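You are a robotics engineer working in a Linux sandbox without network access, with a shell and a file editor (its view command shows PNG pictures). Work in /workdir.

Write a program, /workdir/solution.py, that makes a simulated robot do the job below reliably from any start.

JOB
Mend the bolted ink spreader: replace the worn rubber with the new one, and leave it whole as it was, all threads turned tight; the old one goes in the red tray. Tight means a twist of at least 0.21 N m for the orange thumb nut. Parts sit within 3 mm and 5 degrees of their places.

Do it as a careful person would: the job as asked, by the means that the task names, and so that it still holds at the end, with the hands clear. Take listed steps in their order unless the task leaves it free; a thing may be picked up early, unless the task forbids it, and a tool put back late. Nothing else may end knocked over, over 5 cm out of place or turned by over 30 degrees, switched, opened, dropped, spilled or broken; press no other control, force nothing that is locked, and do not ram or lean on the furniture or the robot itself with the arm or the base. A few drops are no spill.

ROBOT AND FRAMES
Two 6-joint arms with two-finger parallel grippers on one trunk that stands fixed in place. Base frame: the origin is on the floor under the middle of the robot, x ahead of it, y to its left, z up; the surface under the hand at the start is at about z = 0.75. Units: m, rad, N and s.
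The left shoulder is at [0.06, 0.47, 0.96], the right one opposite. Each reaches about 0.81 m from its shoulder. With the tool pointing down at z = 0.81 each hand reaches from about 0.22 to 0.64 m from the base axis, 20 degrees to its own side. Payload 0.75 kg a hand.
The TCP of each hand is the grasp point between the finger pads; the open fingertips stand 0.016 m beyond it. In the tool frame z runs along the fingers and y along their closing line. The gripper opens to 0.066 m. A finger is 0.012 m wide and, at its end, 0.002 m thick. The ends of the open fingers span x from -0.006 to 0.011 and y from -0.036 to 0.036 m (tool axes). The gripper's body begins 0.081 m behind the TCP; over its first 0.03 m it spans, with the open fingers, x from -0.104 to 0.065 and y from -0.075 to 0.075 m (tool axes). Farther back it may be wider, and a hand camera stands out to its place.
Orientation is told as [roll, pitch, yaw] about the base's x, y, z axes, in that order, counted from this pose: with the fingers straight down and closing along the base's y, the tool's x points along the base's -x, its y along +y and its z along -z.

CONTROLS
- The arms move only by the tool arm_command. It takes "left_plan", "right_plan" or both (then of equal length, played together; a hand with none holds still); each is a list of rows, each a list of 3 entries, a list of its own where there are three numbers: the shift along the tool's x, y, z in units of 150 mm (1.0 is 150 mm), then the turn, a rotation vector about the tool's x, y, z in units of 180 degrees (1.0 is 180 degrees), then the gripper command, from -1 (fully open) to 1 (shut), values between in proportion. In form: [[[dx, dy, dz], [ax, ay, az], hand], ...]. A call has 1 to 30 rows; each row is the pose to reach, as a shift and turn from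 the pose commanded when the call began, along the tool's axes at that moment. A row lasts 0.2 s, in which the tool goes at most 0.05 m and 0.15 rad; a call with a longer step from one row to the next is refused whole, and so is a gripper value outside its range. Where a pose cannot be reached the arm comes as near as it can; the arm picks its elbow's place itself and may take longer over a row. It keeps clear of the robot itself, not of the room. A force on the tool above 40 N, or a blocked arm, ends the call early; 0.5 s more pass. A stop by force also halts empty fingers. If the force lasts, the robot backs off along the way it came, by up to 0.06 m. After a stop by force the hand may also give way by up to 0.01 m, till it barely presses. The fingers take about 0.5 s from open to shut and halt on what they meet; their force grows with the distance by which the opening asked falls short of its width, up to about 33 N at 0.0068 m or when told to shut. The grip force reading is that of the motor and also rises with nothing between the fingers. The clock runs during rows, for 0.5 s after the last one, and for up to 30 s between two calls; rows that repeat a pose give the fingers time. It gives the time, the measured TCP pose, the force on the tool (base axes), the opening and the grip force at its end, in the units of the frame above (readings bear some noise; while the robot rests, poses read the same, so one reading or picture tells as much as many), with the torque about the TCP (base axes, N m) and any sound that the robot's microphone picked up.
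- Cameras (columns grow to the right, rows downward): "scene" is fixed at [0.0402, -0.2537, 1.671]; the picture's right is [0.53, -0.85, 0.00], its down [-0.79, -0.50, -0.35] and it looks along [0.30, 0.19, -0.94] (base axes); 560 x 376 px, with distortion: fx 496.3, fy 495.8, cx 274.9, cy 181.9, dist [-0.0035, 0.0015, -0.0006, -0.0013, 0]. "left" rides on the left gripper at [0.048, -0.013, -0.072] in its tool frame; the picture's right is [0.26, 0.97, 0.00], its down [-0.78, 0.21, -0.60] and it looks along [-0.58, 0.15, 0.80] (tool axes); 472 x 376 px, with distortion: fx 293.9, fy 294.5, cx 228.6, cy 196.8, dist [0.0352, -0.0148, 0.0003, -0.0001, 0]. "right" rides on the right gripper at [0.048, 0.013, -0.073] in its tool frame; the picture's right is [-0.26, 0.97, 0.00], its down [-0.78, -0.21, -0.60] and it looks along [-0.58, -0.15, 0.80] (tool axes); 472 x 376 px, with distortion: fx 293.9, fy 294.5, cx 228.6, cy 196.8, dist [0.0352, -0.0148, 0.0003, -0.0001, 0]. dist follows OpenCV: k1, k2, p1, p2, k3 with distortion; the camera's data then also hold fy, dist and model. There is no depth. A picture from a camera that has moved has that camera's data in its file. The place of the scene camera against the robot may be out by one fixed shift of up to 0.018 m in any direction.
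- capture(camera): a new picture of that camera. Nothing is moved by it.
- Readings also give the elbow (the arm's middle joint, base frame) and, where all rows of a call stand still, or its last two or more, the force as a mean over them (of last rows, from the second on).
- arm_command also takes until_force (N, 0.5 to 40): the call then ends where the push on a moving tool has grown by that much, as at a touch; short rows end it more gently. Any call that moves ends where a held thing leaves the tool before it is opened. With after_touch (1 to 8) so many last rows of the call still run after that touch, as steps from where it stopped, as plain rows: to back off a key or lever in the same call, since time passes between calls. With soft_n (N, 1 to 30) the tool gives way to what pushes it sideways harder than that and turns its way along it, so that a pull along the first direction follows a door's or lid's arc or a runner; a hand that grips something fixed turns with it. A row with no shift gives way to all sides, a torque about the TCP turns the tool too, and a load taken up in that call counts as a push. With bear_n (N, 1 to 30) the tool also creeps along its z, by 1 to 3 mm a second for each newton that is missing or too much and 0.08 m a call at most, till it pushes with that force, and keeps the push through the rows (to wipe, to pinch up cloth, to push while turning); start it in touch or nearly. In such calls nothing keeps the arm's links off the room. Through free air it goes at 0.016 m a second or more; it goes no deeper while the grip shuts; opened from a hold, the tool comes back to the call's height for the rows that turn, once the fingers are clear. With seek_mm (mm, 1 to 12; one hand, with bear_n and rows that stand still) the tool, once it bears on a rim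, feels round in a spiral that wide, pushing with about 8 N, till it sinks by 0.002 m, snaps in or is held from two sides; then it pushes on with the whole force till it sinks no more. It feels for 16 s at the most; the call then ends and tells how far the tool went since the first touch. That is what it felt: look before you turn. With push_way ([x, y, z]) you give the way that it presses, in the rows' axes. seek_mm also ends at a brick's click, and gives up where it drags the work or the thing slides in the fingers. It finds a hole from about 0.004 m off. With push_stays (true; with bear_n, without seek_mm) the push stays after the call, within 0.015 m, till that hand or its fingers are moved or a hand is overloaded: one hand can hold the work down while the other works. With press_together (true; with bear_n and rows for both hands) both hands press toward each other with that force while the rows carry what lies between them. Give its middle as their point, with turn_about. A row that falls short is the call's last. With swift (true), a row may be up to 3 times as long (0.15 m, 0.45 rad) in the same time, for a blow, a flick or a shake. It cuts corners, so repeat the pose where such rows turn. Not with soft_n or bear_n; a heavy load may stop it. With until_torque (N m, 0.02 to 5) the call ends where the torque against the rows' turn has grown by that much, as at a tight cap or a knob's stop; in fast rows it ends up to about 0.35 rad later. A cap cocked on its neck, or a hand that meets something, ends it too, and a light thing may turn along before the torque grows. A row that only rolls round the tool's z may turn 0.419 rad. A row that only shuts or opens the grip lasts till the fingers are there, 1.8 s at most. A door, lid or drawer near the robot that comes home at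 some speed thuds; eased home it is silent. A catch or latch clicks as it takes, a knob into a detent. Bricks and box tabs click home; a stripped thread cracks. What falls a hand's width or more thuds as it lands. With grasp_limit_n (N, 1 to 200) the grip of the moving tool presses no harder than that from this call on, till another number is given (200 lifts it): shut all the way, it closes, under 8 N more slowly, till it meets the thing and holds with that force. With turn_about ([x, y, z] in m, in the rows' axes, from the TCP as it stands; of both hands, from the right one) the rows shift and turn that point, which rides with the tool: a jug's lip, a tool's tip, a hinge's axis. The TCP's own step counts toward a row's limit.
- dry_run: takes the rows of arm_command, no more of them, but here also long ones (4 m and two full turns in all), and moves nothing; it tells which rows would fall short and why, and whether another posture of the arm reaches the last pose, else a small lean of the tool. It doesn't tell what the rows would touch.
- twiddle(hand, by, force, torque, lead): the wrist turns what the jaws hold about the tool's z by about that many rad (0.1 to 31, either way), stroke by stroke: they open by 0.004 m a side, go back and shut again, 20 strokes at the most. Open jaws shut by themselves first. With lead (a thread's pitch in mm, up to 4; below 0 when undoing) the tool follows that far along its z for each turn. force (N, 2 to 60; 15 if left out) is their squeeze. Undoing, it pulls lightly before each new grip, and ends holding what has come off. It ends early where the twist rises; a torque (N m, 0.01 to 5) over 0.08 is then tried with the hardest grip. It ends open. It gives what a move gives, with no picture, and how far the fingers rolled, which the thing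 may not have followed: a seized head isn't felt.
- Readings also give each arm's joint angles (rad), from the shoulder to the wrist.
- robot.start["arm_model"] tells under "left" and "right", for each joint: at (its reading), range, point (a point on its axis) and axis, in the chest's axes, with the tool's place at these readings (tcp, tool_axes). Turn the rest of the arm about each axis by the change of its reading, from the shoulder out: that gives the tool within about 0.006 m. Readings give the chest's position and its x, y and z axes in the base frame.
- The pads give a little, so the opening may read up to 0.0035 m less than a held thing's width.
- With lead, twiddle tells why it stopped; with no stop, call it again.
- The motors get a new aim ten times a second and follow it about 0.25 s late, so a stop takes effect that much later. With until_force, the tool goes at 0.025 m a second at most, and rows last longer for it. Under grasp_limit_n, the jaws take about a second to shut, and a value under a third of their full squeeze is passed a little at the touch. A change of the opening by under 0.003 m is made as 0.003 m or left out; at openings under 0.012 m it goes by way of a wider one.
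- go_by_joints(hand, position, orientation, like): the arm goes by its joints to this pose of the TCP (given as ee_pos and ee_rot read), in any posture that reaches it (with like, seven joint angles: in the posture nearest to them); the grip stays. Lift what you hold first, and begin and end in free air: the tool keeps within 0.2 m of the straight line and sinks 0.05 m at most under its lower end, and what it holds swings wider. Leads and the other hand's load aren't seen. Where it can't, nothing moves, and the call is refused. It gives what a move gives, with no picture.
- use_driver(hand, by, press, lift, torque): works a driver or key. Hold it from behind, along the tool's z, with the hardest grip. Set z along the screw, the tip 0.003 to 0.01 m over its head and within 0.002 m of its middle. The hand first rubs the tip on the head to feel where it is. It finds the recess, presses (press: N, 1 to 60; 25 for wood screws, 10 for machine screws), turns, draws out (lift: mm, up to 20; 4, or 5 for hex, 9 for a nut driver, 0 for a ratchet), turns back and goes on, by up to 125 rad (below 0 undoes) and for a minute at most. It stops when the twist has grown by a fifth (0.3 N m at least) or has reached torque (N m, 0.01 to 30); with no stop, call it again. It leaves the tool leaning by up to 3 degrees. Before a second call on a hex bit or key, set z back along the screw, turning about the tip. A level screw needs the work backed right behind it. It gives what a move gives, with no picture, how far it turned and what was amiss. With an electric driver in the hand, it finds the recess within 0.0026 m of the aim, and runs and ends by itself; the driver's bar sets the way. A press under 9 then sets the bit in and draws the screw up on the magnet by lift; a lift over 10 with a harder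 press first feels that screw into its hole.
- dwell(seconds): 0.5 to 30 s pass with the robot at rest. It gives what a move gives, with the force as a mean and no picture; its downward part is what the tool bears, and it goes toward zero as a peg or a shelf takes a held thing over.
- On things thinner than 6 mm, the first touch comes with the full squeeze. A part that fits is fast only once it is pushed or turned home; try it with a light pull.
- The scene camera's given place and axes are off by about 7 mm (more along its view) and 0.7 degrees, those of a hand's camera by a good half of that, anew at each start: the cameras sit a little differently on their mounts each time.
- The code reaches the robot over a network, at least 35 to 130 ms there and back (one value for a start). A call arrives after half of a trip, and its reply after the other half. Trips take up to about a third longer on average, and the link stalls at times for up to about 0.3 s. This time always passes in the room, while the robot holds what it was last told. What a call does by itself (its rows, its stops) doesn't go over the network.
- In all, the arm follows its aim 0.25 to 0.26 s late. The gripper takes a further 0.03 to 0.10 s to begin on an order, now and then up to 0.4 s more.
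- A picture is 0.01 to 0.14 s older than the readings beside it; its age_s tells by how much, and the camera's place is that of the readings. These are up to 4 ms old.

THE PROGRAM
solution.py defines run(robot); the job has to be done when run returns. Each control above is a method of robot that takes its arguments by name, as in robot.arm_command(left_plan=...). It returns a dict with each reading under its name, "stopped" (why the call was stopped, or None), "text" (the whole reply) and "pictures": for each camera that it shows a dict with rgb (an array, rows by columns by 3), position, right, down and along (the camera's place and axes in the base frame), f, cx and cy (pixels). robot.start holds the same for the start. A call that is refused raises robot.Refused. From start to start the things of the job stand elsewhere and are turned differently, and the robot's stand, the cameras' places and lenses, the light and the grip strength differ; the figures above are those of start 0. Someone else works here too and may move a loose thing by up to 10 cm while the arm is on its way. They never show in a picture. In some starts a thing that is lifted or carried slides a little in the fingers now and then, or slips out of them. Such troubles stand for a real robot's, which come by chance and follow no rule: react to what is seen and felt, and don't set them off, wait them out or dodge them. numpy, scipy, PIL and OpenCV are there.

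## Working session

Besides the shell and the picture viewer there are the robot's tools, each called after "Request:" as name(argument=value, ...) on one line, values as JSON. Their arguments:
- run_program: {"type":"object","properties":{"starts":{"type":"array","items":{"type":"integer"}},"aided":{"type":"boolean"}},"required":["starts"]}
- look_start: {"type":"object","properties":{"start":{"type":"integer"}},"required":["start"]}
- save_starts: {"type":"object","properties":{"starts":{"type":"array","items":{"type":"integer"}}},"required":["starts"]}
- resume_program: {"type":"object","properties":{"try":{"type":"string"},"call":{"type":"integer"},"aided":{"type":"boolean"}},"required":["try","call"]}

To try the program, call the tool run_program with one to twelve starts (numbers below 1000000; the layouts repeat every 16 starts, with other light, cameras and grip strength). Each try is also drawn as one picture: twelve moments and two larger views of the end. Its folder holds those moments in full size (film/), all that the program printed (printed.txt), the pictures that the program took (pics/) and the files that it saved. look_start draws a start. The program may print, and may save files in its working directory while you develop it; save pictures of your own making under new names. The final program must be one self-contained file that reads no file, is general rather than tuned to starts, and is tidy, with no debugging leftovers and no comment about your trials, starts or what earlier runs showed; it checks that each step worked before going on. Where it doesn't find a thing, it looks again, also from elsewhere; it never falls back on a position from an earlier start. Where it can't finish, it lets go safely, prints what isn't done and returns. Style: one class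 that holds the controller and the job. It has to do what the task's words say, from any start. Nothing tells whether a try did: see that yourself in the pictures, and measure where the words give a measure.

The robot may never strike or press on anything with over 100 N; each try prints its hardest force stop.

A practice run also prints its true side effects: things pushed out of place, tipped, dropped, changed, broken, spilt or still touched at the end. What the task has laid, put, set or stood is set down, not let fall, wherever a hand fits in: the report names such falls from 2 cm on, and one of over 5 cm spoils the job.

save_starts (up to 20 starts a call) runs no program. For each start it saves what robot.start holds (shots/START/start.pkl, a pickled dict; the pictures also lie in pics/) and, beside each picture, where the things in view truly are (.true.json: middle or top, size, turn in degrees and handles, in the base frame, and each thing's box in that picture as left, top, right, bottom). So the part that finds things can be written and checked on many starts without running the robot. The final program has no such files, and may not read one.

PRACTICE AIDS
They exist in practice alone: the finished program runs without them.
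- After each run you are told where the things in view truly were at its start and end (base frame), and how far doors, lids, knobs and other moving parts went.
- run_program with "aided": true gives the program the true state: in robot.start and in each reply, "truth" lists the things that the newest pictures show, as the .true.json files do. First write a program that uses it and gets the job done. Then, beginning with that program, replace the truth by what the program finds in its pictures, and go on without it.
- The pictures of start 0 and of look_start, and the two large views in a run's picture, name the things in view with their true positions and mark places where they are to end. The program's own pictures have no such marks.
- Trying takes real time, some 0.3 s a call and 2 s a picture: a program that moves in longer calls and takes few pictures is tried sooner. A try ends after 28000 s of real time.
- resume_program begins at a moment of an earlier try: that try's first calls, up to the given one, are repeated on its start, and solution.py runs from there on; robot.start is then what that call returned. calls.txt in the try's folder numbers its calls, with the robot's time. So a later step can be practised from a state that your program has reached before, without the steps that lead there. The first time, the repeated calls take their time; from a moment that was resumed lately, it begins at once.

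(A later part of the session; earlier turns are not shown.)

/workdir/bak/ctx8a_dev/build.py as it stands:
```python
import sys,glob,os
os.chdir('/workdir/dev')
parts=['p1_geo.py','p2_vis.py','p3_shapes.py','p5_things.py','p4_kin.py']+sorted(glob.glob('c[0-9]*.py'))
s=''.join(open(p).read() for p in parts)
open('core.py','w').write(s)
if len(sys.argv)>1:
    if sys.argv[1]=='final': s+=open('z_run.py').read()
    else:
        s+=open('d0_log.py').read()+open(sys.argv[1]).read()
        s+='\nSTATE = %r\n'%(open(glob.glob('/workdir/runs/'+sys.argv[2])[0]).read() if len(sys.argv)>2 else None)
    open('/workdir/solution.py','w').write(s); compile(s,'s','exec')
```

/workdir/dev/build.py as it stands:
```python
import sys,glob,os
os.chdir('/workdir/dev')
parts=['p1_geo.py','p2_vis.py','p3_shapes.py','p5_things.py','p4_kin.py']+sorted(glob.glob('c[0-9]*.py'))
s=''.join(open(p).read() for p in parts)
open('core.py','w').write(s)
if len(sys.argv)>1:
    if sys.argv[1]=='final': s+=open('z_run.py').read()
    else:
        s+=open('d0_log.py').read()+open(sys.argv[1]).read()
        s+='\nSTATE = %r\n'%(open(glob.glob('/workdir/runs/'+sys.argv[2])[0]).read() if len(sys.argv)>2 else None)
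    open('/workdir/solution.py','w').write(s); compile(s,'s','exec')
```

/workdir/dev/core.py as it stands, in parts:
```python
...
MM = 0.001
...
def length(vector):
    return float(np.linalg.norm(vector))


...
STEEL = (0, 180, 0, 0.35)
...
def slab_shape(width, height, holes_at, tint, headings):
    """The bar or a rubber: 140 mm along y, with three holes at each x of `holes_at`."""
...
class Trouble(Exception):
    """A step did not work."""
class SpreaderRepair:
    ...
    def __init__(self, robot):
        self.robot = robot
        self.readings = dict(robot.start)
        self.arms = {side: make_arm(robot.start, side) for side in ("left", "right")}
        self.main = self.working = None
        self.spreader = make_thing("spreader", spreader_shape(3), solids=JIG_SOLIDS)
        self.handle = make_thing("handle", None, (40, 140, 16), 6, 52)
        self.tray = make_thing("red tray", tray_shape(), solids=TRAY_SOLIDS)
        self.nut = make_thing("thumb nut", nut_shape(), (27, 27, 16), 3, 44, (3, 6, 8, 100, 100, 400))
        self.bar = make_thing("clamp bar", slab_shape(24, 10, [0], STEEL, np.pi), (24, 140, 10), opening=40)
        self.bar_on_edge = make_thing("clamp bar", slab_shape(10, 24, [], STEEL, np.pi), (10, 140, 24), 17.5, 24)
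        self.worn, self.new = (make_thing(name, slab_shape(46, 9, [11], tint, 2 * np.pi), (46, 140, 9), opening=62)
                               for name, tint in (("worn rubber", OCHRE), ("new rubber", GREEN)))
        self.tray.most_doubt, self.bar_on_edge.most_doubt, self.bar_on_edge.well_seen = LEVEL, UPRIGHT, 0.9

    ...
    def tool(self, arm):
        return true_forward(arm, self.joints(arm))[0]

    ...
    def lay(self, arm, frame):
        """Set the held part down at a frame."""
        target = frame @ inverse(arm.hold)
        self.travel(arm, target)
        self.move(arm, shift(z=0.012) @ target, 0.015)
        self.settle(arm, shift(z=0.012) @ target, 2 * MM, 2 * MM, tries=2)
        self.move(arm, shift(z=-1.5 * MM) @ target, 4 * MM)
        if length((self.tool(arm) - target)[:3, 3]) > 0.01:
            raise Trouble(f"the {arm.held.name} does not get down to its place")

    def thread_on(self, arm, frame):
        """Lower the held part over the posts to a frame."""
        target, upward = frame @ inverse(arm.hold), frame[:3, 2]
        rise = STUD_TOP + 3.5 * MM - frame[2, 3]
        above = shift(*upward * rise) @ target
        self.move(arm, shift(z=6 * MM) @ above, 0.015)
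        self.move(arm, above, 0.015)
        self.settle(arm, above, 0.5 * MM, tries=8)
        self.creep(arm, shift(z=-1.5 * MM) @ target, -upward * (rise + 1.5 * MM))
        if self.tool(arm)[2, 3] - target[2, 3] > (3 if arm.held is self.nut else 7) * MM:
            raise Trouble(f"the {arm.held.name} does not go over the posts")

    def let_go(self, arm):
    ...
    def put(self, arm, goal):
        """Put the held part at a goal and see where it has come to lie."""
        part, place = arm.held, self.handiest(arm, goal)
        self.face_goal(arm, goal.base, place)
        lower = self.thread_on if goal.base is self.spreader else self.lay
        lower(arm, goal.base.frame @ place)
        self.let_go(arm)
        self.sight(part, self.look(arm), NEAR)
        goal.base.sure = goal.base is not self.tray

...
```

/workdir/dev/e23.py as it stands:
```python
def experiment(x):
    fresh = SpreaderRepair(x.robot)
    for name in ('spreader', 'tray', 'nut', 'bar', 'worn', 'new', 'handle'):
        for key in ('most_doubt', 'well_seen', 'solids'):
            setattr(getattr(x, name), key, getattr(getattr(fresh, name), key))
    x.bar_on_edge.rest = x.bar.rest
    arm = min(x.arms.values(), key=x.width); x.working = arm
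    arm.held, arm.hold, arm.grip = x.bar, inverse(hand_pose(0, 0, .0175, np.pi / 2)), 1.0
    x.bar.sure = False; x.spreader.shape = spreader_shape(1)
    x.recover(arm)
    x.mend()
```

```bash
cd /workdir; grep -n "PLAN" runs/025_start44/dev.txt | head -3; awk 'NR>=36 && NR<=75' runs/025_start44/dev.txt | cut -c1-220
```

```text
47:[246 587s] PLAN clamp bar -> bench ('right', array([  0. , -17. ,  33.5]), array([ 0.,  0., -1.]), array([-0., -1.,  0.]))
[234 544s]   sight clamp bar NONE
[235 550s] move [ -54. -373.  239.] r [-0.65  1.01  0.06 15.64  6.01 -2.42] q6 -0.35 F [ 1.9 -0.6  0.2] M [0.  0.1 0. ] w 40.0 0.0
[236 554s] move [-79. 321. 145.] l [ 0.83  0.99 -1.33  8.05 -4.51 -1.55] q6 1.59 F [ 0.5  0.3 -1.3] M [-0.11 -0.07  0.02] w 40.0 0.1
[237 554s]   sight clamp bar NONE
[238 562s] move [-61. 503. 240.] l [ 0.16 -0.07 -0.17 -8.92  0.55 -2.2 ] q6 0.38 F [-0.2 -0.3  0.6] M [ 0.05  0.07 -0.02] w 40.0 0.1
[240 570s] move [-100. -230.  205.] r [ 0.63  1.39  1.3   3.64 -6.78 -0.79] q6 2.35 F [0.9 1.3 0.1] M [ 0.01  0.04 -0.01] w 40.0 0.1
[241 570s]   sight clamp bar NONE
[243 582s] move [ 94.  -0. 205.] r [ 2.09 -0.13 -0.2   4.3   3.24 -0.75] q6 -2.30 F [3.4 4.7 1.2] M [-0.09  0.01 -0.02] w 40.0 0.1
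[244 582s]   sight clamp bar 0.96 0.58 1.00 [23.14  0.   26.64] [0.09 0.14 1.24] err [ 1.16 -7.01 -5.36] tilt 90
[245 587s] move [ 23. -70. 205.] r [-0.42 -0.5   2.23  2.44 -8.61  0.26] q6 -0.72 F [ 0.5  1.  -0.1] M [ 0.   -0.04  0.02] w 40.0 0.0
[246 587s]   sight clamp bar 0.99 0.99 1.00 [20.91  2.83 31.62] [-2.78  0.09  1.14] err [-1.09 -3.93 -0.39] tilt 90
[246 587s] PLAN clamp bar -> bench ('right', array([  0. , -17. ,  33.5]), array([ 0.,  0., -1.]), array([-0., -1.,  0.]))
[247 589s] move [ 21. -23. 111.] r [-0.4   0.61 -2.3  -6.81  2.82 -1.72] q6 -0.65 F [-0.9 -2.1 -1.4] M [ 0.1  -0.05 -0.03] w 40.0 0.1
[248 589s]   sight clamp bar 0.99 0.99 1.00 [21.5   6.73 25.98] [-0.65  0.14  1.35] err [-0.48 -0.22 -6.02] tilt 90
[250 593s] move [ 22. -10.  74.] r [-0.81  0.98 -0.35  2.5   0.25  1.6 ] q6 -0.66 F [-1.9 -0.8  0. ] M [ 0.06  0.02 -0.03] w 24.0 0.1
[250 593s] settle x0 r [-0.81  0.98 -0.35  2.5   0.25  1.6 ] q6 -0.66 F [-1.9 -0.8  0. ] M [ 0.06  0.02 -0.03] w 24.0 0.1
[251 594s] move [ 22. -10.  60.] r [ 2.23 -0.65  2.    4.47 -1.96 -5.41] q6 -0.66 F [ 2.   2.  -0.4] M [-0.04  0.09 -0.02] w 24.0 0.1
[252 596s] settle x1 r [-0.11 -0.45  0.4   0.93  1.06  0.51] q6 -0.66 F [1.3 0.7 0.1] M [-0.07  0.06 -0.01] w 24.0 0.1
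[253 596s]   sight clamp bar 0.97 0.90 1.00 [21.34  8.94 24.62] [-0.52  0.19  1.41] err [-0.65  1.98 -7.39] tilt 90
[254 597s] shut r [ 21.92 -10.27  60.  ] q6 -0.66 F [0.7 1.8 0. ] M [ 0.01  0.09 -0.02] w 9.0 32.8
[255 600s] move [ 22. -10. 106.] r [-1.25 -1.13 -3.42 -6.52  2.49 -2.04] q6 -0.66 F [ 0.3  0.3 -0.2] M [-0.04  0.13  0.  ] w 9.0 33.4
[256 600s]   held clamp bar 0.85 0.26 [-17.84   1.04  28.65] up [ -8.92   0.66 -56.6 ] err [-0.96  0.79 -0.39] tilt 90
[257 601s] move [ 21. -11. 111.] r [-0.07  1.37 -1.46 -1.92  0.24  3.18] q6 -0.66 F [ 1.7  1.1 -2. ] M [ 0.05  0.   -0.03] w 9.0 33.6
[258 604s] move [-98.   3.  94.] r [  0.97  -1.65   3.44   3.72 -12.38   1.59] q6 -0.55 F [ 0.3 -1.  -1.4] M [ 0.05 -0.11 -0.01] w 9.0 32.9
[259 604s]   held clamp bar 0.75 0.26 [-19.81   1.25  27.34] up [ -8.34   0.88 -56.68] err [-1.11  3.1   0.1 ] tilt 90
[260 605s] move [-98.   1.  92.] r [ 0.69 -1.01 -1.27 -7.16  4.81 -2.01] q6 -0.55 F [ 0.2 -0.5 -1.5] M [ 0.07 -0.09  0.03] w 9.0 33.2
[261 607s] move [-98.   1.  36.] r [-1.57  2.68  2.67 12.98 -0.62  3.93] q6 -0.59 F [ 0.8  0.  -0.3] M [ 0.   -0.13 -0.01] w 9.0 33.4
[262 609s] settle x1 r [-0.47  0.67  1.54  4.71 -0.13 -1.  ] q6 -0.58 F [-1.2  0.4  0.9] M [-0.1  -0.06 -0.04] w 9.0 33.1
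[263 611s] move [-98.   1.  23.] r [ 1.82  4.69 11.93 18.32 -8.71  1.44] q6 -0.59 F [-5.  -7.9 17.6] M [ 0.06  0.03 -0.02] w 9.0 32.6
[263 611s] TROUBLE the clamp bar does not get down to its place
[265 614s] move [-96.   6.  95.] r [ -0.53  -5.04 -15.43 -31.46   7.52  -4.25] q6 -0.55 F [-0.3  0.2 -1.5] M [ 0.08 -0.09  0.01] w 9.0 33.0
[266 616s] move [-96.   6.  95.] r [0.51 0.42 0.2  5.96 2.49 6.54] q6 -0.57 F [ 1.6  2.7 -1.1] M [-0.14  0.04  0.01] w 9.0 33.2
[267 618s] move [-98.   1.  92.] r [ 0.98  1.39  1.37  6.19 -2.63 -2.85] q6 -0.55 F [ 1.3  1.4 -0.1] M [ 0.   -0.02  0.03] w 9.0 32.7
[268 618s]   held clamp bar 0.80 0.23 [-21.29   2.16  26.98] up [-11.46   1.36 -56.13] err [-2.9   6.17  4.1 ] tilt 91
[269 620s] move [-97.  -1.  90.] r [-0.78 -0.83 -1.65 -3.45  3.3  -1.74] q6 -0.59 F [ 1.2  1.9 -2.4] M [ 0.02 -0.05  0.  ] w 9.0 33.0
[270 622s] move [-97.  -1.  34.] r [-0.71 -0.46  2.35 -3.09 -2.06 -4.31] q6 -0.62 F [-1.3 -1.2  0.3] M [-0.02  0.06 -0.03] w 9.0 33.3
[271 623s] settle x1 r [-0.22  0.26  1.32  4.18  1.52  3.34] q6 -0.65 F [-1.8 -1.9  0. ] M [ 0.   -0.11  0.  ] w 9.0 33.1
[272 625s] move [-97.  -1.  21.] r [  2.21   6.08  13.62  24.59 -15.41   0.99] q6 -0.64 F [-2.6 -6.2 19.2] M [-0.16  0.16  0.  ] w 9.0 32.5
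[272 625s] TROUBLE the clamp bar does not get down to its place
[274 629s] move [-95.   5.  93.] r [ -1.03  -3.53 -16.71 -25.97  12.92   6.93] q6 -0.61 F [ 1.8  2.9 -1.8] M [-0.16  0.04  0.06] w 9.0 32.9
```

```bash
cd /workdir/dev; cat > ed.py <<'E'
import glob
def sub(path, old, new):
    s=open(path).read(); assert s.count(old)==1,(path,old,s.count(old)); open(path,'w').write(s.replace(old,new))
def subany(old,new):
    ps=[p for p in glob.glob('/workdir/dev/[pc][0-9]_*.py') if old in open(p).read()]; assert len(ps)==1,(old,ps); sub(ps[0],old,new)
E
python3 - <<'E'
from ed import *
subany('''slab_shape(10, 24, [], STEEL, np.pi), (10, 140, 24), 17.5, 24)
''','''slab_shape(10, 24, [], STEEL, np.pi), (10, 140, 24), 17.5, 24,
                                      (2, 4, 2, 25, 20, 30))
''')
subany('''        """Set the held part down at a frame."""
''','''        """Lower the held part to a frame; returns whether it got there."""
''')
subany('''        if length((self.tool(arm) - target)[:3, 3]) > 0.01:
            raise Trouble(f"the {arm.held.name} does not get down to its place")
''','''        return length((self.tool(arm) - target)[:3, 3]) < 0.01
''')
subany('''        """Lower the held part over the posts to a frame."""
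''','''        """Lower the held part over the posts to a frame; returns whether it got there."""
''')
subany('''        if self.tool(arm)[2, 3] - target[2, 3] > (3 if arm.held is self.nut else 7) * MM:
            raise Trouble(f"the {arm.held.name} does not go over the posts")
''','''        return self.tool(arm)[2, 3] - target[2, 3] < (3 if arm.held is self.nut else 7) * MM
''')
subany('''        lower(arm, goal.base.frame @ place)
''','''        if not lower(arm, goal.base.frame @ place):
            raise Trouble(f"the {part.name} does not get down to its place on the {goal.base.name}")
''')
E
python3 build.py e23.py '024_start44/state_s08*'
```

```text
(no output)
```

Request:
resume_program(try="024_start44", call=210, aided=true)

```text
start 44: the program ran to its end; ended at 845 s after 208 calls; force stops 0; side effects: none; picture: runs/026_start44/film.png
truly, at the start (base frame, m): new rubber middle [0.334, 0.3, 0.769], turned -63.0 degrees; clamp bar middle [0.355, -0.06, 0.789], turned -90.0 degrees; orange thumb nut middle [0.355, -0.06, 0.802], turned -90.0 degrees; worn rubber middle [0.344, -0.06, 0.779], turned -90.0 degrees; red tray top [0.315, -0.275, 0.754], turned -88.0 degrees; spares board middle [0.356, 0.199, 0.758], turned -94.0 degrees; spreader handle middle [0.386, -0.06, 0.783], turned -90.0 degrees; spreader jig middle [0.375, -0.06, 0.762], turned -90.0 degrees; red tray middle [0.315, -0.275, 0.764], turned -88.0 degrees; foam offcut middle [0.585, 0.194, 0.752], its own corners [[0.508, 0.275, 0.752], [0.495, 0.132, 0.752], [0.659, 0.137, 0.752], [0.676, 0.234, 0.752]], 100% lying open; spreader leaflet middle [0.585, -0.09, 0.883], turned -90.0 degrees; flowered cloth middle [0.593, 0.262, 0.753], its own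 corners [[0.485, 0.375, 0.753], [0.475, 0.172, 0.751], [0.689, 0.23, 0.756], [0.665, 0.322, 0.752]], 100% lying open; cloth scrap middle [0.476, 0.358, 0.751], its own corners [[0.449, 0.404, 0.751], [0.454, 0.341, 0.751], [0.493, 0.314, 0.751], [0.513, 0.374, 0.751]], 100% lying open
truly, at the end (base frame, m): new rubber middle [0.345, -0.06, 0.779], turned -91.0 degrees; clamp bar middle [0.355, -0.06, 0.789], turned -91.0 degrees; orange thumb nut middle [0.355, -0.06, 0.802], turned -118.0 degrees; worn rubber middle [0.304, -0.276, 0.758], turned -178.0 degrees; red tray top [0.315, -0.275, 0.754], turned -88.0 degrees; rubber band middle [0.408, -0.481, 0.751], turned -90.0 degrees; red tray middle [0.315, -0.275, 0.764], turned -88.0 degrees; jar lid middle [0.514, -0.526, 0.813], turned -90.0 degrees; cord offcut middle [0.461, -0.482, 0.752]; rubber band middle [0.43, -0.555, 0.754], turned -90.0 degrees; rubber band middle [0.432, -0.551, 0.752], turned -90.0 degrees; rubber band middle [0.439, -0.55, 0.755], turned -90.0 degrees; rubber band middle [0.438, -0.549, 0.751], turned -90.0 degrees; masking tape wad middle [0.382, -0.615, 0.758], turned -115.0 degrees; cloth scrap middle [0.476, 0.358, 0.751], its own corners [[0.449, 0.404, 0.751], [0.454, 0.341, 0.751], [0.493, 0.314, 0.751], [0.513, 0.374, 0.751]], 100% lying open; pigment jar middle [0.514, -0.526, 0.784], turned -90.0 degrees
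The spreader is mended and the worn rubber lies in the red tray.
calls 401 clock 844.8 real 725
```

```bash
cd /workdir; awk 'NR>=56 && NR<=90' runs/026_start44/dev.txt | cut -c1-200; cd dev; python3 build.py e23.py '024_start33/state_s08*'
```

```text
[257 600s] move [ 22. -10. 106.] r [ 0.26  0.37 -0.36 -1.15 -1.56 -6.54] q6 -0.65 F [2.5 2.6 0. ] M [-0.06  0.07  0.02] w 9.0 33.1
[258 600s]   held clamp bar 0.97 0.31 [-18.79  -0.22  35.35] up [  0.28  -0.06 -57.3 ] err [-0.05  0.91 -8.23] tilt 90
[259 603s] move [-100.    6.  103.] r [-0.04  0.14 -0.65 -2.   -5.91  8.45] q6 -0.41 F [ 1.8  3.  -0.6] M [-0.12  0.07  0.01] w 9.0 33.0
[260 603s]   held clamp bar 0.95 0.30 [-18.79  -0.27  35.46] up [  0.25  -0.08 -57.3 ] err [ 0.04  2.09 -7.79] tilt 89
[261 604s] move [-100.    6.  104.] r [ 0.82 -0.98 -0.53 -2.73 -0.05 -0.85] q6 -0.41 F [ 0.2  2.  -1.9] M [ 0.   -0.06  0.01] w 9.0 33.0
[262 606s] move [-100.    6.   48.] r [-0.97 -0.8   1.24  1.64 -1.64 -1.83] q6 -0.40 F [-0.5 -0.9 -2.2] M [ 0.02 -0.06  0.01] w 9.0 32.8
[262 606s] settle x0 r [-0.97 -0.8   1.24  1.64 -1.64 -1.83] q6 -0.40 F [-0.5 -0.9 -2.2] M [ 0.02 -0.06  0.01] w 9.0 32.8
[263 608s] move [-100.    6.   34.] r [ 0.64  0.83  1.4   5.97 -2.47  1.4 ] q6 -0.41 F [ 0.2 -0.9 -0.7] M [ 0.08 -0.06  0.  ] w 9.0 33.3
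[265 612s] move [-100.    6.   86.] r [ 0.96  1.75  0.45  1.08 -1.44 -2.98] q6 -0.40 F [ 0.   0.2 -0.4] M [-0.07  0.02  0.03] w 24.2 0.1
[266 612s]   sight clamp bar 0.99 0.87 1.00 [-99.07  25.38  -0.56] [-0.29 -0.13  0.17] err [-0.08  1.4  -7.56] tilt 90
[267 613s] move [-99.  29.  84.] r [-0.62 -0.5  -0.81 -3.15 -0.11  2.07] q6 -0.39 F [-0.5 -0.8 -0.5] M [-0.08  0.02  0.02] w 24.2 0.0
[268 615s] shut r [-99.59  29.17  83.37] q6 -0.39 F [-0.6 -1.2 -0.2] M [-0.07  0.04  0.01] w 0.0 25.0
[269 617s] move [-99.  29.  41.] r [ 0.11 -0.11  0.08 -2.02  0.61 -1.42] q6 -0.39 F [ 1.4  3.2 -0.3] M [-0.09  0.04  0.05] w 0.0 25.1
[269 617s] settle x0 r [ 0.11 -0.11  0.08 -2.02  0.61 -1.42] q6 -0.39 F [ 1.4  3.2 -0.3] M [-0.09  0.04  0.05] w 0.0 25.1
[270 622s] arm_command {'bear_n': 4} STOP: None | right joints allow a turn about the tool's z of: [3.491, -2.618]
[271 624s] move [-85.  29.  86.] r [-0.23 -1.31 -4.9  -7.36  5.11  0.05] q6 -0.42 F [-1.7 -2.3 -1.1] M [ 0.07 -0.05  0.02] w 0.0 24.7
[273 628s] move [-114.   -1.  145.] r [ 0.63  1.15  0.22  3.91 -2.22  1.06] q6 0.14 F [0.5 0.5 0.2] M [-0.1   0.06 -0.04] w 65.8 0.0
[274 628s]   sight clamp bar 0.93 0.93 1.00 [-95.96  21.62   0.3 ] [-0.03 -0.9   0.21] err [-0.04  0.63  0.3 ] tilt 180
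[274 628s] PLAN clamp bar -> spreader ('right', array([ 0. ,  3. , 17.5]), array([ 0.,  0., -1.]), array([-0., -1.,  0.]))
[275 631s] move [-11. -25. 125.] r [-0.97 -1.84 -1.23 -4.57  6.58 -5.03] q6 -0.08 F [ 0.2 -1.2 -1. ] M [ 0.03  0.02 -0.02] w 65.8 0.0
[276 631s]   sight spreader 0.77 0.69 0.97 [ 2.94  0.62 -0.26] [ 0.46 -2.52  0.04] err [0.44 0.38 1.37] tilt 0
[277 633s] move [-96.  15.  85.] r [ 0.77  1.41  0.76 -1.39 -3.72  6.07] q6 -0.40 F [ 1.   2.5 -0.4] M [-0.1   0.03  0.01] w 65.8 0.1
[278 633s]   sight clamp bar 0.96 0.76 1.00 [-96.04  21.78   0.39] [-0.17 -0.48  0.23] err [-0.08  0.79  0.39] tilt 180
[280 637s] move [-96.  25.  32.] r [-0.58  0.59 -0.98 -3.8  -3.09  2.82] q6 -0.39 F [ 0.2  0.2 -0.3] M [ 0.07 -0.06  0.04] w 39.6 0.0
[280 637s] settle x0 r [-0.58  0.59 -0.98 -3.8  -3.09  2.82] q6 -0.39 F [ 0.2  0.2 -0.3] M [ 0.07 -0.06  0.04] w 39.6 0.0
[281 638s] move [-96.  25.  18.] r [ 1.62  0.11  1.91  6.84 -2.89 -1.27] q6 -0.39 F [ 0.3 -0.5 -0.5] M [ 0.11 -0.08  0.02] w 39.6 0.1
[282 640s] settle x1 r [ 0.55  0.17  0.9   6.56 -1.95 -4.08] q6 -0.39 F [0.6 0.1 0.9] M [ 0.03 -0.01 -0.04] w 39.6 0.0
[283 640s]   sight clamp bar 0.96 0.69 1.00 [-96.3   22.11   0.2 ] [ 0.08 -0.34  0.21] err [-0.33  1.1   0.2 ] tilt 180
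[284 641s] shut r [-95.93  24.96  18.69] q6 -0.39 F [ 0.3 -0.4  0.4] M [ 0.09 -0.09 -0.04] w 23.5 33.0
[285 644s] move [-96.  25.  89.] r [-0.79 -1.19 -3.13 -8.45  4.57  3.79] q6 -0.40 F [ 0.4  2.2 -1.7] M [-0.05  0.    0.02] w 23.5 32.7
[286 644s]   held clamp bar 0.94 0.59 [ 2.86 -0.08 18.73] up [  0.12  -0.72 -57.3 ] err [ 0.49 -0.17 -0.19] tilt 179
[287 647s] move [-59. -17. 117.] r [ 0.61 -0.52  1.41  1.    1.95 -3.11] q6 -0.50 F [ 2.4  3.1 -1.8] M [-0.11  0.07  0.03] w 23.5 33.1
[288 647s]   held clamp bar 0.95 0.60 [ 2.83 -0.03 18.71] up [  0.09  -0.9  -57.29] err [-0.46 -0.2  -0.58] tilt 180
[288 647s]   sight spreader 0.71 0.31 1.00 [1.36 0.18 0.4 ] [-0.3  -0.15 -0.15] err [0.28 0.27 0.78] tilt 0
[289 649s] move [ 1.  3. 83.] r [-0.18  0.35 -0.75 -0.07  5.82 -0.66] q6 -0.57 F [ 1.8  2.5 -0.6] M [-0.09  0.03  0.01] w 23.5 33.4
```

Request:
resume_program(try="024_start33", call=206, aided=true)

```text
start 33: the program ran to its end; ended at 634 s after 147 calls; force stops 0; side effects: none; picture: runs/027_start33/film.png
truly, at the start (base frame, m): new rubber middle [0.403, 0.328, 0.768], turned -170.0 degrees; clamp bar middle [0.405, 0.04, 0.789], turned -90.0 degrees; orange thumb nut middle [0.405, 0.04, 0.802], turned -90.0 degrees; worn rubber middle [0.394, 0.04, 0.779], turned -90.0 degrees; red tray top [0.385, -0.17, 0.754], turned -94.0 degrees; spares board middle [0.379, 0.325, 0.758], turned -90.0 degrees; red tray middle [0.385, -0.17, 0.764], turned -94.0 degrees; spreader handle middle [0.436, 0.04, 0.783], turned -90.0 degrees; spreader jig middle [0.425, 0.04, 0.762], turned -90.0 degrees; spreader leaflet middle [0.617, 0.011, 0.883], turned -91.0 degrees; foam offcut middle [0.635, 0.294, 0.752], its own corners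 [[0.558, 0.375, 0.752], [0.545, 0.232, 0.752], [0.709, 0.237, 0.752], [0.726, 0.334, 0.752]], 100% lying open; flowered cloth middle [0.643, 0.361, 0.753], its own corners [[0.535, 0.475, 0.753], [0.525, 0.272, 0.751], [0.739, 0.33, 0.756], [0.715, 0.422, 0.752]], 100% lying open; cloth scrap middle [0.526, 0.458, 0.751], its own corners [[0.499, 0.504, 0.751], [0.504, 0.441, 0.751], [0.543, 0.414, 0.751], [0.563, 0.474, 0.751]], 100% lying open; rubber band middle [0.458, -0.381, 0.751], turned -90.0 degrees
truly, at the end (base frame, m): new rubber middle [0.394, 0.042, 0.779], turned -91.0 degrees; clamp bar middle [0.405, 0.041, 0.789], turned -91.0 degrees; orange thumb nut middle [0.405, 0.041, 0.802], turned -126.0 degrees; worn rubber middle [0.385, -0.17, 0.758], turned -5.0 degrees; red tray top [0.385, -0.169, 0.754], turned -94.0 degrees; spares board middle [0.379, 0.325, 0.758], turned -90.0 degrees; cardboard sheet middle [0.375, -0.54, 0.752], turned -90.0 degrees; masking tape wad middle [0.432, -0.515, 0.758], turned -115.0 degrees; rubber band middle [0.458, -0.381, 0.751], turned -90.0 degrees; bottle cap middle [0.554, -0.553, 0.89], turned -162.0 degrees; rubber band middle [0.48, -0.455, 0.754], turned -90.0 degrees; rubber band middle [0.482, -0.451, 0.752], turned -90.0 degrees; rubber band middle [0.489, -0.45, 0.755], turned -90.0 degrees; rubber band middle [0.488, -0.449, 0.751], turned -90.0 degrees; cardboard disc middle [0.483, -0.51, 0.751], turned -90.0 degrees; jar lid middle [0.564, -0.426, 0.813], turned -90.0 degrees
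240 the thumb nut has moved
The spreader is mended and the worn rubber lies in the red tray.
calls 339 clock 633.8 real 436
```

```bash
cd /workdir; head -40 runs/027_start33/dev.txt | cut -c1-200; grep -n "thumb nut" runs/027_start33/dev.txt | head -8 | cut -c1-200; cd dev; python3 build.py e23.py '024_start42/state_s08*'
```

```text
[195 380s] move [-84.   8. 145.] l [-1.63 -0.17 -1.03  8.16  2.55 -3.87] q6 -1.64 F [-1.4  3.8 -1. ] M [-0.13 -0.03 -0.03] w 40.0 0.2
[196 380s]   sight clamp bar 0.96 0.94 1.00 [-70.38  19.01  -0.44] [ 0.02 -1.17  4.63] err [ 0.52  1.01 -0.45] tilt 0
[197 383s] move [-71.  23.  84.] l [-0.13 -0.93 -0.47 -3.05  3.94  3.22] q6 -2.73 F [ 0.4 -1.3 -0.1] M [0.03 0.   0.  ] w 40.0 0.1
[198 385s] shut l [-71.08  22.13  83.84] q6 -2.73 F [ 0.9 -0.3 -0.2] M [-0.04  0.01 -0.04] w 0.0 25.5
[199 387s] move [-71.  23.  28.] l [ 0.73 -0.06  0.69 -1.79 -5.73 -2.28] q6 -2.73 F [ 0.4 -0.6 -0.8] M [ 0.12  0.09 -0.01] w 0.0 25.6
[199 387s] settle x0 l [ 0.73 -0.06  0.69 -1.79 -5.73 -2.28] q6 -2.73 F [ 0.4 -0.6 -0.8] M [ 0.12  0.09 -0.01] w 0.0 25.6
[200 392s] arm_command {'bear_n': 4} STOP: None | left joints allow a turn about the tool's z of: [5.76, -0.349]
[201 394s] move [-76.  51.  87.] l [ 0.8   8.21 -8.12 22.82 17.41  8.71] q6 -2.69 F [ 2.  -1.7 -0.3] M [-0.02 -0.02 -0.01] w 0.0 25.6
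[202 396s] move [-76.  51.  87.] l [-0.51  2.23 -1.62  7.28  4.71 -1.24] q6 -2.69 F [-0.2 -0.1 -0.1] M [0.03 0.06 0.03] w 0.0 25.8
[205 409s] move [-49.  -2. 145.] l [-0.46 -1.78 -1.81 -1.2   4.35  3.23] q6 2.85 F [-0.3 -0.5 -1.1] M [-0.07 -0.03  0.  ] w 66.0 0.1
[206 409s]   sight clamp bar 0.93 0.86 1.00 [-75.59  48.09   0.39] [-0.18 -0.15  4.42] err [0.4  0.11 0.39] tilt 0
[206 409s] PLAN clamp bar -> spreader ('left', array([ 0. ,  3. , 17.5]), array([ 0.,  0., -1.]), array([-0., -1.,  0.]))
[208 424s] move [ -5. -29. 127.] l [-0.26 -0.23 -0.99  2.12 -0.77 -0.09] q6 -2.34 F [ 3.7 -5.1  0.5] M [0.07 0.03 0.03] w 66.0 0.0
[209 424s]   sight spreader 0.86 0.86 0.96 [-0.49  0.41 -0.04] [ 0.28  0.6  -0.54] err [-0.14 -0.04 -0.07] tilt 0
[210 426s] move [-75.  41.  84.] l [ 0.   -0.92  1.83 -4.46 -0.04 -2.84] q6 -2.71 F [ 0.9  0.5 -1. ] M [-0.11 -0.05 -0.01] w 66.0 0.0
[211 426s]   sight clamp bar 0.97 0.86 1.00 [-75.45  47.74   0.15] [-0.09 -0.07  4.45] err [ 0.54 -0.26  0.15] tilt 0
[213 430s] move [-76.  51.  32.] l [ 0.86 -0.9   1.21 -5.78 -3.99  4.89] q6 -2.71 F [-0.5  0.8  0.1] M [-0.09 -0.05  0.  ] w 40.0 0.0
[213 430s] settle x0 l [ 0.86 -0.9   1.21 -5.78 -3.99  4.89] q6 -2.71 F [-0.5  0.8  0.1] M [-0.09 -0.05  0.  ] w 40.0 0.0
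[214 432s] move [-76.  51.  18.] l [-0.96  0.29 -0.43  2.98  2.46  0.73] q6 -2.71 F [-1.   1.7 -1.1] M [0.05 0.04 0.03] w 40.0 0.1
[214 432s] settle x0 l [-0.96  0.29 -0.43  2.98  2.46  0.73] q6 -2.71 F [-1.   1.7 -1.1] M [0.05 0.04 0.03] w 40.0 0.1
[215 432s]   sight clamp bar 0.97 0.78 1.00 [-75.2   48.19  -0.22] [ 0.11 -0.1   4.44] err [ 0.8   0.18 -0.22] tilt 0
[216 433s] shut l [-76.57  50.72  17.3 ] q6 -2.70 F [ 0.   0.8 -0.7] M [0.02 0.04 0.03] w 23.7 32.6
[217 436s] move [-77.  51.  88.] l [-1.93  1.38 -2.95  3.54  3.78 -0.91] q6 -2.70 F [ 0.8 -1.4 -1.1] M [ 0.02  0.07 -0.01] w 23.7 32.9
[218 436s]   held clamp bar 0.90 0.64 [ 2.84  0.02 17.62] up [  0.14   0.39 -57.3 ] err [-0.4   0.31  0.09] tilt 0
[219 438s] move [-60.  23. 146.] l [ 0.78  0.98  0.89  5.97 -2.12  2.81] q6 -2.62 F [-2.   2.4 -2.2] M [-0.03  0.01  0.02] w 23.7 32.8
[220 438s]   held clamp bar 0.92 0.65 [ 2.91 -0.05 17.45] up [  0.03   0.5  -57.3 ] err [-0.15  0.2   0.04] tilt 0
[220 438s]   sight spreader 0.80 0.45 1.00 [-0.3   0.32  0.17] [ 0.07  0.1  -0.68] err [-0.24 -0.09  0.41] tilt 0
[221 441s] move [-0.  3. 81.] l [ 0.19 -2.28 -1.56 -1.47  5.74 -1.82] q6 -2.54 F [ 2.3 -3.  -2. ] M [0.09 0.01 0.01] w 23.7 33.6
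[222 442s] move [-0.  3. 75.] l [-0.68  0.7  -0.76 -4.05 -1.11 -3.12] q6 -2.54 F [ 1.2 -1.  -1.6] M [ 0.02 -0.03 -0.05] w 23.7 33.2
[223 444s] settle x1 l [-0.04  0.37  0.39 -1.55  1.84 -1.71] q6 -2.54 F [-1.5  1.2 -0.8] M [-0.02 -0.04  0.  ] w 23.7 33.2
[233 458s]    trace (1.4 0.3 23.4) (1.1 -0.5 23.4) (-1.0 -0.5 23.6) (0.4 -0.5 23.6) (0.3 -0.5 19.7) (-0.8 0.7 14.8) (0.1 0.5 9.7) (0.1 -0.3 5.9) (0.4 -0.9 4.6) (0.3 -0.2 2.2)
[233 458s] creep [-0.  3. 50.] None l [ 0.28 -0.19  2.18 -2.58 -2.1  -4.16] q6 -2.54 F [-3.1  4.6 -0.1] M [-0.05 -0.06  0.01] w 23.7 33.2
[235 461s] move [ 1.  2. 86.] l [-0.94  0.63 -4.28  3.74  4.82 -0.49] q6 -2.54 F [ 2.3 -4.  -0.5] M [ 0.07  0.03 -0.01] w 39.6 0.1
[236 461s]   sight clamp bar 0.94 0.71 1.00 [ 0.2  -0.17 34.04] [ 0.35 -0.72 -0.97] err [ 0.14 -0.2   0.04] tilt 0
[236 461s] MARK s09
[236 461s] PLAN thumb nut -> spreader ('left', array([ 0.,  0., 19.]), array([ 0.,  0., -1.]), array([ 0.71, -0.71,  0.  ]))
[237 463s] move [ -5. -29. 131.] l [ 0.21 -0.76  2.64 -1.17 -5.12 -1.45] q6 -2.34 F [ 0.6 -1.4  0.5] M [ 0.11  0.04 -0.01] w 39.6 0.1
[238 463s]   sight spreader 0.89 0.89 1.00 [-1.07  0.33 -0.66] [ 0.58  0.87 -0.88] err [-0.57 -0.48 -0.83] tilt 0
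[239 466s] move [-100.   65.   85.] l [ -0.49  -0.32   0.63 -10.01  -1.     3.28] q6 -2.82 F [ 0.3 -0.2  0.4] M [-0.02  0.01  0.01] w 39.6 0.0
[240 466s]   sight thumb nut 0.92 0.92 1.00 [-108.8    75.93    0.11] [  0.64   0.16 -10.44] err [ 0.22 -0.17  0.11] tilt 0
36:[236 461s] PLAN thumb nut -> spreader ('left', array([ 0.,  0., 19.]), array([ 0.,  0., -1.]), array([ 0.71, -0.71,  0.  ]))
40:[240 466s]   sight thumb nut 0.92 0.92 1.00 [-108.8    75.93    0.11] [  0.64   0.16 -10.44] err [ 0.22 -0.17  0.11] tilt 0
41:[240 466s] TROUBLE the thumb nut has moved
42:[242 468s] PLAN thumb nut -> spreader ('left', array([ 0.,  0., 19.]), array([ 0.,  0., -1.]), array([-0., -1.,  0.]))
46:[246 474s]   sight thumb nut 0.92 0.92 1.00 [-109.12   75.93    0.36] [ 0.28  0.53 -9.85] err [-0.05 -0.11  0.36] tilt 0
51:[252 482s]   sight thumb nut 0.92 0.92 1.00 [-109.04   75.68    0.08] [ 0.19  0.29 -9.84] err [-0.   -0.35  0.08] tilt 0
54:[255 487s]   held thumb nut 0.97 0.77 [-0.33 -0.09 19.45] up [  0.13   0.73 -57.3 ] err [-0.07  0.42 -0.29] tilt 0
56:[257 490s]   held thumb nut 0.94 0.76 [-0.43 -0.14 19.69] up [  0.14   0.98 -57.29] err [ 0.01 -1.07  0.11] tilt 0
```

Request:
resume_program(try="024_start42", call=296, aided=true)

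```text
start 42: the program ran to its end; ended at 1241 s after 301 calls; force stops 0; side effects: none; picture: runs/028_start42/film.png
truly, at the start (base frame, m): new rubber middle [0.482, 0.181, 0.771], turned 169.0 degrees; clamp bar middle [0.455, -0.16, 0.789], turned -90.0 degrees; orange thumb nut middle [0.455, -0.16, 0.802], turned -90.0 degrees; worn rubber middle [0.444, -0.16, 0.779], turned -90.0 degrees; red tray top [0.435, -0.389, 0.754], turned -89.0 degrees; spares board middle [0.457, 0.102, 0.758], turned -91.0 degrees; red tray middle [0.435, -0.389, 0.764], turned -89.0 degrees; spreader handle middle [0.486, -0.16, 0.783], turned -90.0 degrees; spreader jig middle [0.475, -0.16, 0.762], turned -90.0 degrees; spreader leaflet middle [0.685, -0.19, 0.883], turned -90.0 degrees; cloth scrap middle [0.576, 0.258, 0.751], its own corners [[0.549, 0.304, 0.751], [0.554, 0.241, 0.751], [0.593, 0.214, 0.751], [0.613, 0.274, 0.751]], 100% lying open; flowered cloth middle [0.693, 0.162, 0.753], its own corners [[0.585, 0.275, 0.753], [0.575, 0.072, 0.751], [0.789, 0.13, 0.756], [0.765, 0.222, 0.752]], 100% lying open; foam offcut middle [0.685, 0.094, 0.752], its own corners [[0.608, 0.175, 0.752], [0.595, 0.032, 0.752], [0.759, 0.037, 0.752], [0.776, 0.134, 0.752]], 100% lying open
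truly, at the end (base frame, m): new rubber middle [0.444, -0.159, 0.779], turned -91.0 degrees; clamp bar middle [0.455, -0.159, 0.789], turned -91.0 degrees; orange thumb nut middle [0.455, -0.159, 0.802], turned -127.0 degrees; worn rubber middle [0.435, -0.388, 0.758], turned -178.0 degrees; red tray top [0.435, -0.389, 0.754], turned -89.0 degrees; red tray middle [0.435, -0.389, 0.764], turned -89.0 degrees; rubber band middle [0.509, -0.581, 0.751], turned -90.0 degrees; cord offcut middle [0.561, -0.582, 0.752]; rubber band middle [0.53, -0.655, 0.754], turned -90.0 degrees; rubber band middle [0.532, -0.651, 0.752], turned -90.0 degrees; rubber band middle [0.539, -0.65, 0.755], turned -90.0 degrees; rubber band middle [0.538, -0.649, 0.751], turned -90.0 degrees; cardboard sheet middle [0.425, -0.74, 0.752], turned -90.0 degrees; spreader handle middle [0.486, -0.16, 0.783], turned -91.0 degrees; spreader jig middle [0.475, -0.16, 0.762], turned -90.0 degrees; cloth scrap middle [0.576, 0.258, 0.751], its own corners [[0.549, 0.304, 0.751], [0.554, 0.241, 0.751], [0.593, 0.214, 0.751], [0.613, 0.274, 0.751]], 100% lying open
337 the fingers do not get down beside the clamp bar
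385 the right arm was stopped: stopped in row 6 (right hand): the held thing left the tool; the commanded pose is now the measured one
The spreader is mended and the worn rubber lies in the red tray.
calls 580 clock 1241.0 real 1193
```

```bash
cd /workdir; awk '{n=substr($1,2)+0} n>=318 && n<=470' runs/028_start42/dev.txt | grep -v "NONE\|settle x0" | grep -v "move \[.* \(1[4-9][0-9]\|2[0-9][0-9]\)\.\]" | cut -c1-170 | head -80
```

```text
[323 674s]   sight clamp bar 0.83 0.69 1.00 [83.65 15.56 18.25] [-11.57   0.47   0.03] err [ 53.69 -20.44 -13.86] tilt 90
[325 682s]   sight clamp bar 0.80 0.60 1.00 [93.22 35.96 37.12] [-17.56   2.67 -12.95] err [63.61  0.43  4.88] tilt 90
[327 688s]   sight clamp bar 0.93 0.71 1.00 [25.93 52.19 38.27] [-11.7   -0.04  -3.95] err [-4.04 16.2   6.17] tilt 90
[329 695s]   sight clamp bar 0.95 0.95 1.00 [19.32 32.83 33.97] [-4.21 -0.8  -5.6 ] err [-10.74  -3.8    1.96] tilt 90
[329 695s] PLAN clamp bar -> bench ('right', array([ 0. ,  3. , 33.5]), array([ 0.,  0., -1.]), array([-0., -1.,  0.]))
[330 698s] move [ 18.  28. 113.] r [-0.89 -0.96 -1.56 -4.23  5.74  1.65] q6 -0.74 F [-2.9 -2.9 -0.4] M [ 0.03 -0.06  0.  ] w 40.0 0.2
[331 698s]   sight clamp bar 0.99 0.86 1.00 [30.28 35.81 27.55] [ 0.21 -0.73 -0.35] err [ 0.22 -1.21 -4.45] tilt 90
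[333 702s] move [30. 39. 75.] r [-0.49 -0.39 -3.2  -5.93  5.65 -5.25] q6 -0.86 F [-1.2 -0.8  0. ] M [-0.08  0.    0.02] w 24.0 0.0
[335 705s] settle x2 r [ 0.09 -0.13  0.81 -2.01  1.97 -3.58] q6 -0.86 F [-1.6 -0.3 -0.6] M [ 0.04 -0.08 -0.01] w 24.0 0.0
[336 707s] move [30. 39. 61.] r [-0.25  0.05  0.8  -0.85  1.81  2.02] q6 -0.86 F [-2.3 -2.  -0.8] M [ 0.04 -0.08  0.03] w 24.0 0.1
[337 707s]   sight clamp bar 0.98 0.73 1.00 [31.1  37.3  23.82] [ 0.05 -0.67 -0.41] err [ 1.05  0.29 -8.18] tilt 90
[337 707s] TROUBLE the fingers do not get down beside the clamp bar
[340 711s] move [31. 40. 86.] r [-1.58 -1.34 -2.23 -4.8   6.1  -0.43] q6 -0.87 F [ 0.2  0.4 -1.1] M [-0.06  0.02  0.01] w 40.0 0.1
[369 807s]   sight clamp bar 0.82 0.70 1.00 [83.57 19.94 15.59] [-14.88   0.6   -0.02] err [ 53.62 -15.77 -16.57] tilt 90
[371 814s]   sight clamp bar 0.79 0.63 1.00 [93.37 33.35 37.51] [-18.06   2.73 -13.3 ] err [63.78 -2.14  5.26] tilt 90
[373 821s]   sight clamp bar 0.94 0.71 1.00 [26.51 49.98 36.19] [-10.45  -0.17  -3.66] err [-3.48 13.89  4.11] tilt 90
[375 828s]   sight clamp bar 0.95 0.95 1.00 [19.18 32.93 34.1 ] [-4.26 -0.93 -5.58] err [-10.89  -3.69   2.09] tilt 90
[375 828s] PLAN clamp bar -> bench ('right', array([ 0. , -3. , 33.5]), array([ 0.,  0., -1.]), array([-0.,  1.,  0.]))
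[376 833s] move [ 19.  42. 112.] r [ 1.3  -1.14 -2.75 -9.3   6.47 -0.07] q6 2.42 F [-3.1 -2.5 -0.2] M [ 0.07 -0.09  0.  ] w 40.0 0.0
[377 833s]   sight clamp bar 1.00 0.71 1.00 [30.78 38.83 25.85] [-1.26 -0.84 -0.44] err [ 0.7   1.94 -6.15] tilt 90
[379 837s] move [30. 37. 73.] r [-1.24  0.61 -0.89  2.7   1.85 -0.68] q6 2.29 F [ 0.   0.1 -0.8] M [-0.08  0.07 -0.05] w 24.0 0.1
[380 838s] move [30. 37. 59.] r [ 0.39  1.27  0.2   0.27 -1.99  2.51] q6 2.29 F [-2.9 -2.3 -0.7] M [ 0.05 -0.08  0.02] w 24.0 0.0
[382 841s] settle x2 r [ 0.87 -0.17 -0.22 -1.27 -1.16 -1.05] q6 2.29 F [4.1 3.3 0.4] M [0.02 0.11 0.  ] w 24.0 0.2
[383 841s]   sight clamp bar 0.97 0.72 1.00 [30.75 38.67 25.64] [-1.28 -0.82 -0.36] err [ 0.68  1.78 -6.37] tilt 90
[384 843s] shut r [30.77 36.6  59.07] q6 2.29 F [ 0.8  2.  -0.3] M [-0.01 -0.02 -0.01] w 9.3 33.1
[385 845s] arm_command {} STOP: stopped in row 6 (right hand): the held thing left the tool; the commanded pose is now the measured one | right joints allow a turn about 
[385 845s] TROUBLE the right arm was stopped: stopped in row 6 (right hand): the held thing left the tool; the commanded pose is now the measured one
[416 948s]   sight clamp bar 0.84 0.70 1.00 [83.84 16.3  17.71] [-12.24   0.     0.08] err [ 52.84 -17.64 -14.4 ] tilt 90
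[418 955s]   sight clamp bar 0.80 0.63 1.00 [94.49 35.5  35.74] [-18.2    2.76 -13.53] err [63.91  2.01  3.49] tilt 90
[420 962s]   sight clamp bar 0.94 0.74 1.00 [26.88 48.96 36.27] [-10.36  -0.03  -3.64] err [-4.09 14.86  4.19] tilt 90
[422 968s]   sight clamp bar 0.93 0.93 1.00 [16.85 30.29 36.01] [-5.02 -1.06 -6.54] err [-14.22  -4.27   3.99] tilt 90
[422 968s] PLAN clamp bar -> bench ('right', array([ 0. , -3. , 33.5]), array([ 0.,  0., -1.]), array([-0.,  1.,  0.]))
[423 974s] move [ 17.  40. 114.] r [-0.41 -0.4  -3.83 -6.66  9.36  0.47] q6 2.44 F [3.2 3.3 0.7] M [-0.09  0.    0.03] w 40.0 0.2
[424 974s]   sight clamp bar 1.00 0.69 1.00 [31.16 37.38 26.13] [-1.36 -0.96 -0.48] err [ 0.07  2.5  -5.87] tilt 90
[426 977s] move [30. 36. 74.] r [-0.34 -0.    0.19 -0.69 -0.76 -1.66] q6 2.29 F [3.7 3.9 0.4] M [-0.09  0.09 -0.02] w 24.0 0.1
[427 979s] move [31. 35. 60.] r [-0.36 -0.46  1.5  -1.94  3.63 -0.54] q6 2.29 F [-2.7 -2.1 -0.5] M [ 0.06 -0.09 -0.02] w 24.0 0.1
[428 980s] settle x1 r [ 0.01 -0.37  0.37  0.17  0.8  -0.56] q6 2.29 F [-1.   0.  -0.8] M [-0.03  0.08  0.02] w 24.0 0.1
[429 980s]   sight clamp bar 0.97 0.73 1.00 [30.58 36.33 25.31] [-1.27 -0.94 -0.4 ] err [-0.5   1.44 -6.69] tilt 90
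[430 982s] shut r [31.16 35.05 60.14] q6 2.29 F [-2.2 -0.7  0.1] M [ 0.04 -0.13  0.04] w 9.6 32.7
[431 984s] move [ 31.  35. 106.] r [-0.27  0.3  -3.37 -0.38  2.69 -0.36] q6 2.29 F [ 3.4  3.  -1.5] M [ 0.   -0.01  0.01] w 9.6 32.7
[432 984s]   held clamp bar 0.98 0.55 [ 2.32 -0.12 34.6 ] up [ -0.42   0.19 -57.3 ] err [ 0.31  1.94 -6.57] tilt 89
[433 987s] move [-100.   23.  103.] r [ 0.31 -1.13  3.4  -0.33 -9.58  3.39] q6 2.43 F [ 0.8 -1.2 -2. ] M [-0.03  0.   -0.02] w 9.6 32.9
[434 987s]   held clamp bar 0.95 0.54 [ 1.58 -0.2  35.34] up [ -0.23   0.15 -57.3 ] err [ 0.52  2.13 -7.34] tilt 89
[435 989s] move [-100.   24.  103.] r [-0.95 -0.93  0.61 -2.16  4.67  1.41] q6 2.43 F [-1.9 -2.3 -2.2] M [ 0.05 -0.09  0.05] w 9.6 33.0
[436 991s] move [-100.   24.   47.] r [ 2.32  2.09 -0.42  5.52 -3.39 -1.09] q6 2.43 F [ 1.3  2.3 -1.3] M [ 0.02  0.01 -0.02] w 9.6 32.9
[437 992s] settle x1 r [ 1.33  0.52 -0.49 -1.57  2.19 -1.06] q6 2.43 F [ 1.8  2.2 -1.8] M [-0.01  0.06  0.  ] w 9.6 33.1
[438 994s] move [-100.   24.   34.] r [-0.4  -0.03  1.36  2.42 -2.1  -4.95] q6 2.44 F [ 2.4  2.  -1. ] M [-0.11  0.08 -0.04] w 9.6 33.0
[440 997s] move [-100.   24.   86.] r [-1.2  -0.48 -0.74 -4.64  5.19  1.79] q6 2.43 F [ 1.   0.8 -1.3] M [0.05 0.   0.02] w 24.6 0.1
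[441 997s]   sight clamp bar 1.00 0.71 1.00 [-100.52   26.31    0.98] [-1.42 -0.1  -0.64] err [ 0.47  3.43 -6.02] tilt 90
[443 1006s] move [-101.   31.   84.] r [ 1.15 -0.81  0.23  0.36 -2.33  1.54] q6 -0.69 F [-0.3  0.5 -1.3] M [ 0.04  0.   -0.03] w 24.6 0.1
[444 1007s] shut r [-99.37  30.09  84.28] q6 -0.69 F [ 0.1  0.7 -0.9] M [ 0.02  0.05 -0.03] w 0.0 22.8
[445 1009s] move [-101.   31.   43.] r [-0.24  0.29  1.33 -1.39 -2.57 -2.2 ] q6 -0.68 F [-0.7  0.6 -1. ] M [ 0.02  0.02 -0.02] w 0.0 22.8
[446 1014s] arm_command {'bear_n': 4} STOP: None | right joints allow a turn about the tool's z of: [3.665, -2.269]
[447 1016s] move [-84.  32.  86.] r [ 0.77  0.56 -5.62 -2.83 11.36  0.02] q6 -0.72 F [ 2.9  4.9 -0.9] M [-0.08  0.1  -0.03] w 0.0 23.2
[450 1021s]   sight clamp bar 0.93 0.93 1.00 [-97.46  21.71   0.32] [-0.52 -0.45 -1.06] err [ 0.5  -0.24  0.32] tilt 0
[450 1021s] PLAN clamp bar -> spreader ('right', array([ 0. , -7. , 17.5]), array([ 0.,  0., -1.]), array([-0., -1.,  0.]))
[451 1024s] move [-12. -25. 124.] r [-0.22  0.32 -0.54  2.78  8.97  1.67] q6 -0.40 F [ 0.4  1.3 -0.1] M [-0.06  0.01  0.01] w 65.9 0.1
[452 1024s]   sight spreader 0.88 0.82 0.97 [-0.13 -0.3   0.14] [-0.36  0.41 -0.71] err [ 0.11 -0.47  0.22] tilt 0
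[453 1027s] move [-98.   5.  84.] r [  1.36   0.6    0.45  -5.34 -10.15  -0.17] q6 -0.70 F [ 0.6  0.8 -1. ] M [-0.03  0.04  0.  ] w 65.9 0.1
[454 1027s]   sight clamp bar 0.97 0.86 1.00 [-97.36  22.52  -0.56] [-0.13 -0.45 -1.11] err [ 0.6   0.53 -0.56] tilt 0
[456 1031s] move [-98.  16.  31.] r [ 0.04  0.31  0.18  4.44 -1.61 -1.03] q6 -0.70 F [ 0.8 -0.9 -0.1] M [ 0.06 -0.1   0.05] w 40.0 0.1
[457 1033s] move [-98.  16.  17.] r [-0.73 -0.66 -0.16 -3.19  5.52 -1.49] q6 -0.70 F [ 0.1  0.  -1.2] M [0.   0.05 0.02] w 40.0 0.1
[458 1033s]   sight clamp bar 0.97 0.79 1.00 [-97.31  22.79  -0.64] [-0.07 -0.36 -1.16] err [ 0.65  0.8  -0.64] tilt 0
[459 1034s] shut r [-98.07  14.89  16.93] q6 -0.70 F [-1.4  0.7  0.6] M [ 0.02 -0.03 -0.03] w 23.0 33.0
[460 1037s] move [-98.  15.  88.] r [-1.13 -1.38 -2.07 -2.38  1.76 -1.43] q6 -0.70 F [ 0.2  0.7 -0.3] M [ 0.    0.06 -0.01] w 23.0 32.9
[461 1037s]   held clamp bar 0.95 0.70 [-8.14 -0.18 17.56] up [  0.3    0.02 -57.3 ] err [ 1.18  1.52 -0.96] tilt 0
[462 1040s] move [-30. -48.  86.] r [ 0.02 -0.36  1.27  4.99  3.23  1.68] q6 -0.93 F [-2.4 -1.  -1.1] M [ 0.04 -0.13  0.03] w 23.0 33.1
[463 1040s]   held clamp bar 0.96 0.70 [-8.11 -0.22 17.45] up [  0.32   0.44 -57.3 ] err [0.16 0.64 0.42] tilt 0
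[463 1040s]   sight spreader 0.84 0.32 0.62 [ 0.84  0.65 -0.26] [ 0.25  0.06 -0.57] err [0.88 0.2  0.  ] tilt 0
[464 1042s] move [ 1. -8. 81.] r [-0.16  1.86  0.28 -3.55  2.47  4.01] q6 -0.90 F [-2.7 -1.7 -1.4] M [ 0.03 -0.12  0.01] w 23.0 32.9
[465 1043s] move [ 1. -8. 75.] r [ 1.35  0.54 -1.3   1.77 -1.33  0.3 ] q6 -0.90 F [ 3.1  0.9 -1.1] M [-0.03 -0.04  0.  ] w 23.0 33.2
[468 1048s] settle x3 r [ 0.38 -0.29  0.32 -0.4  -1.1  -0.53] q6 -0.90 F [-0.7 -0.6 -0.6] M [ 0.06  0.01 -0.03] w 23.0 32.9
```

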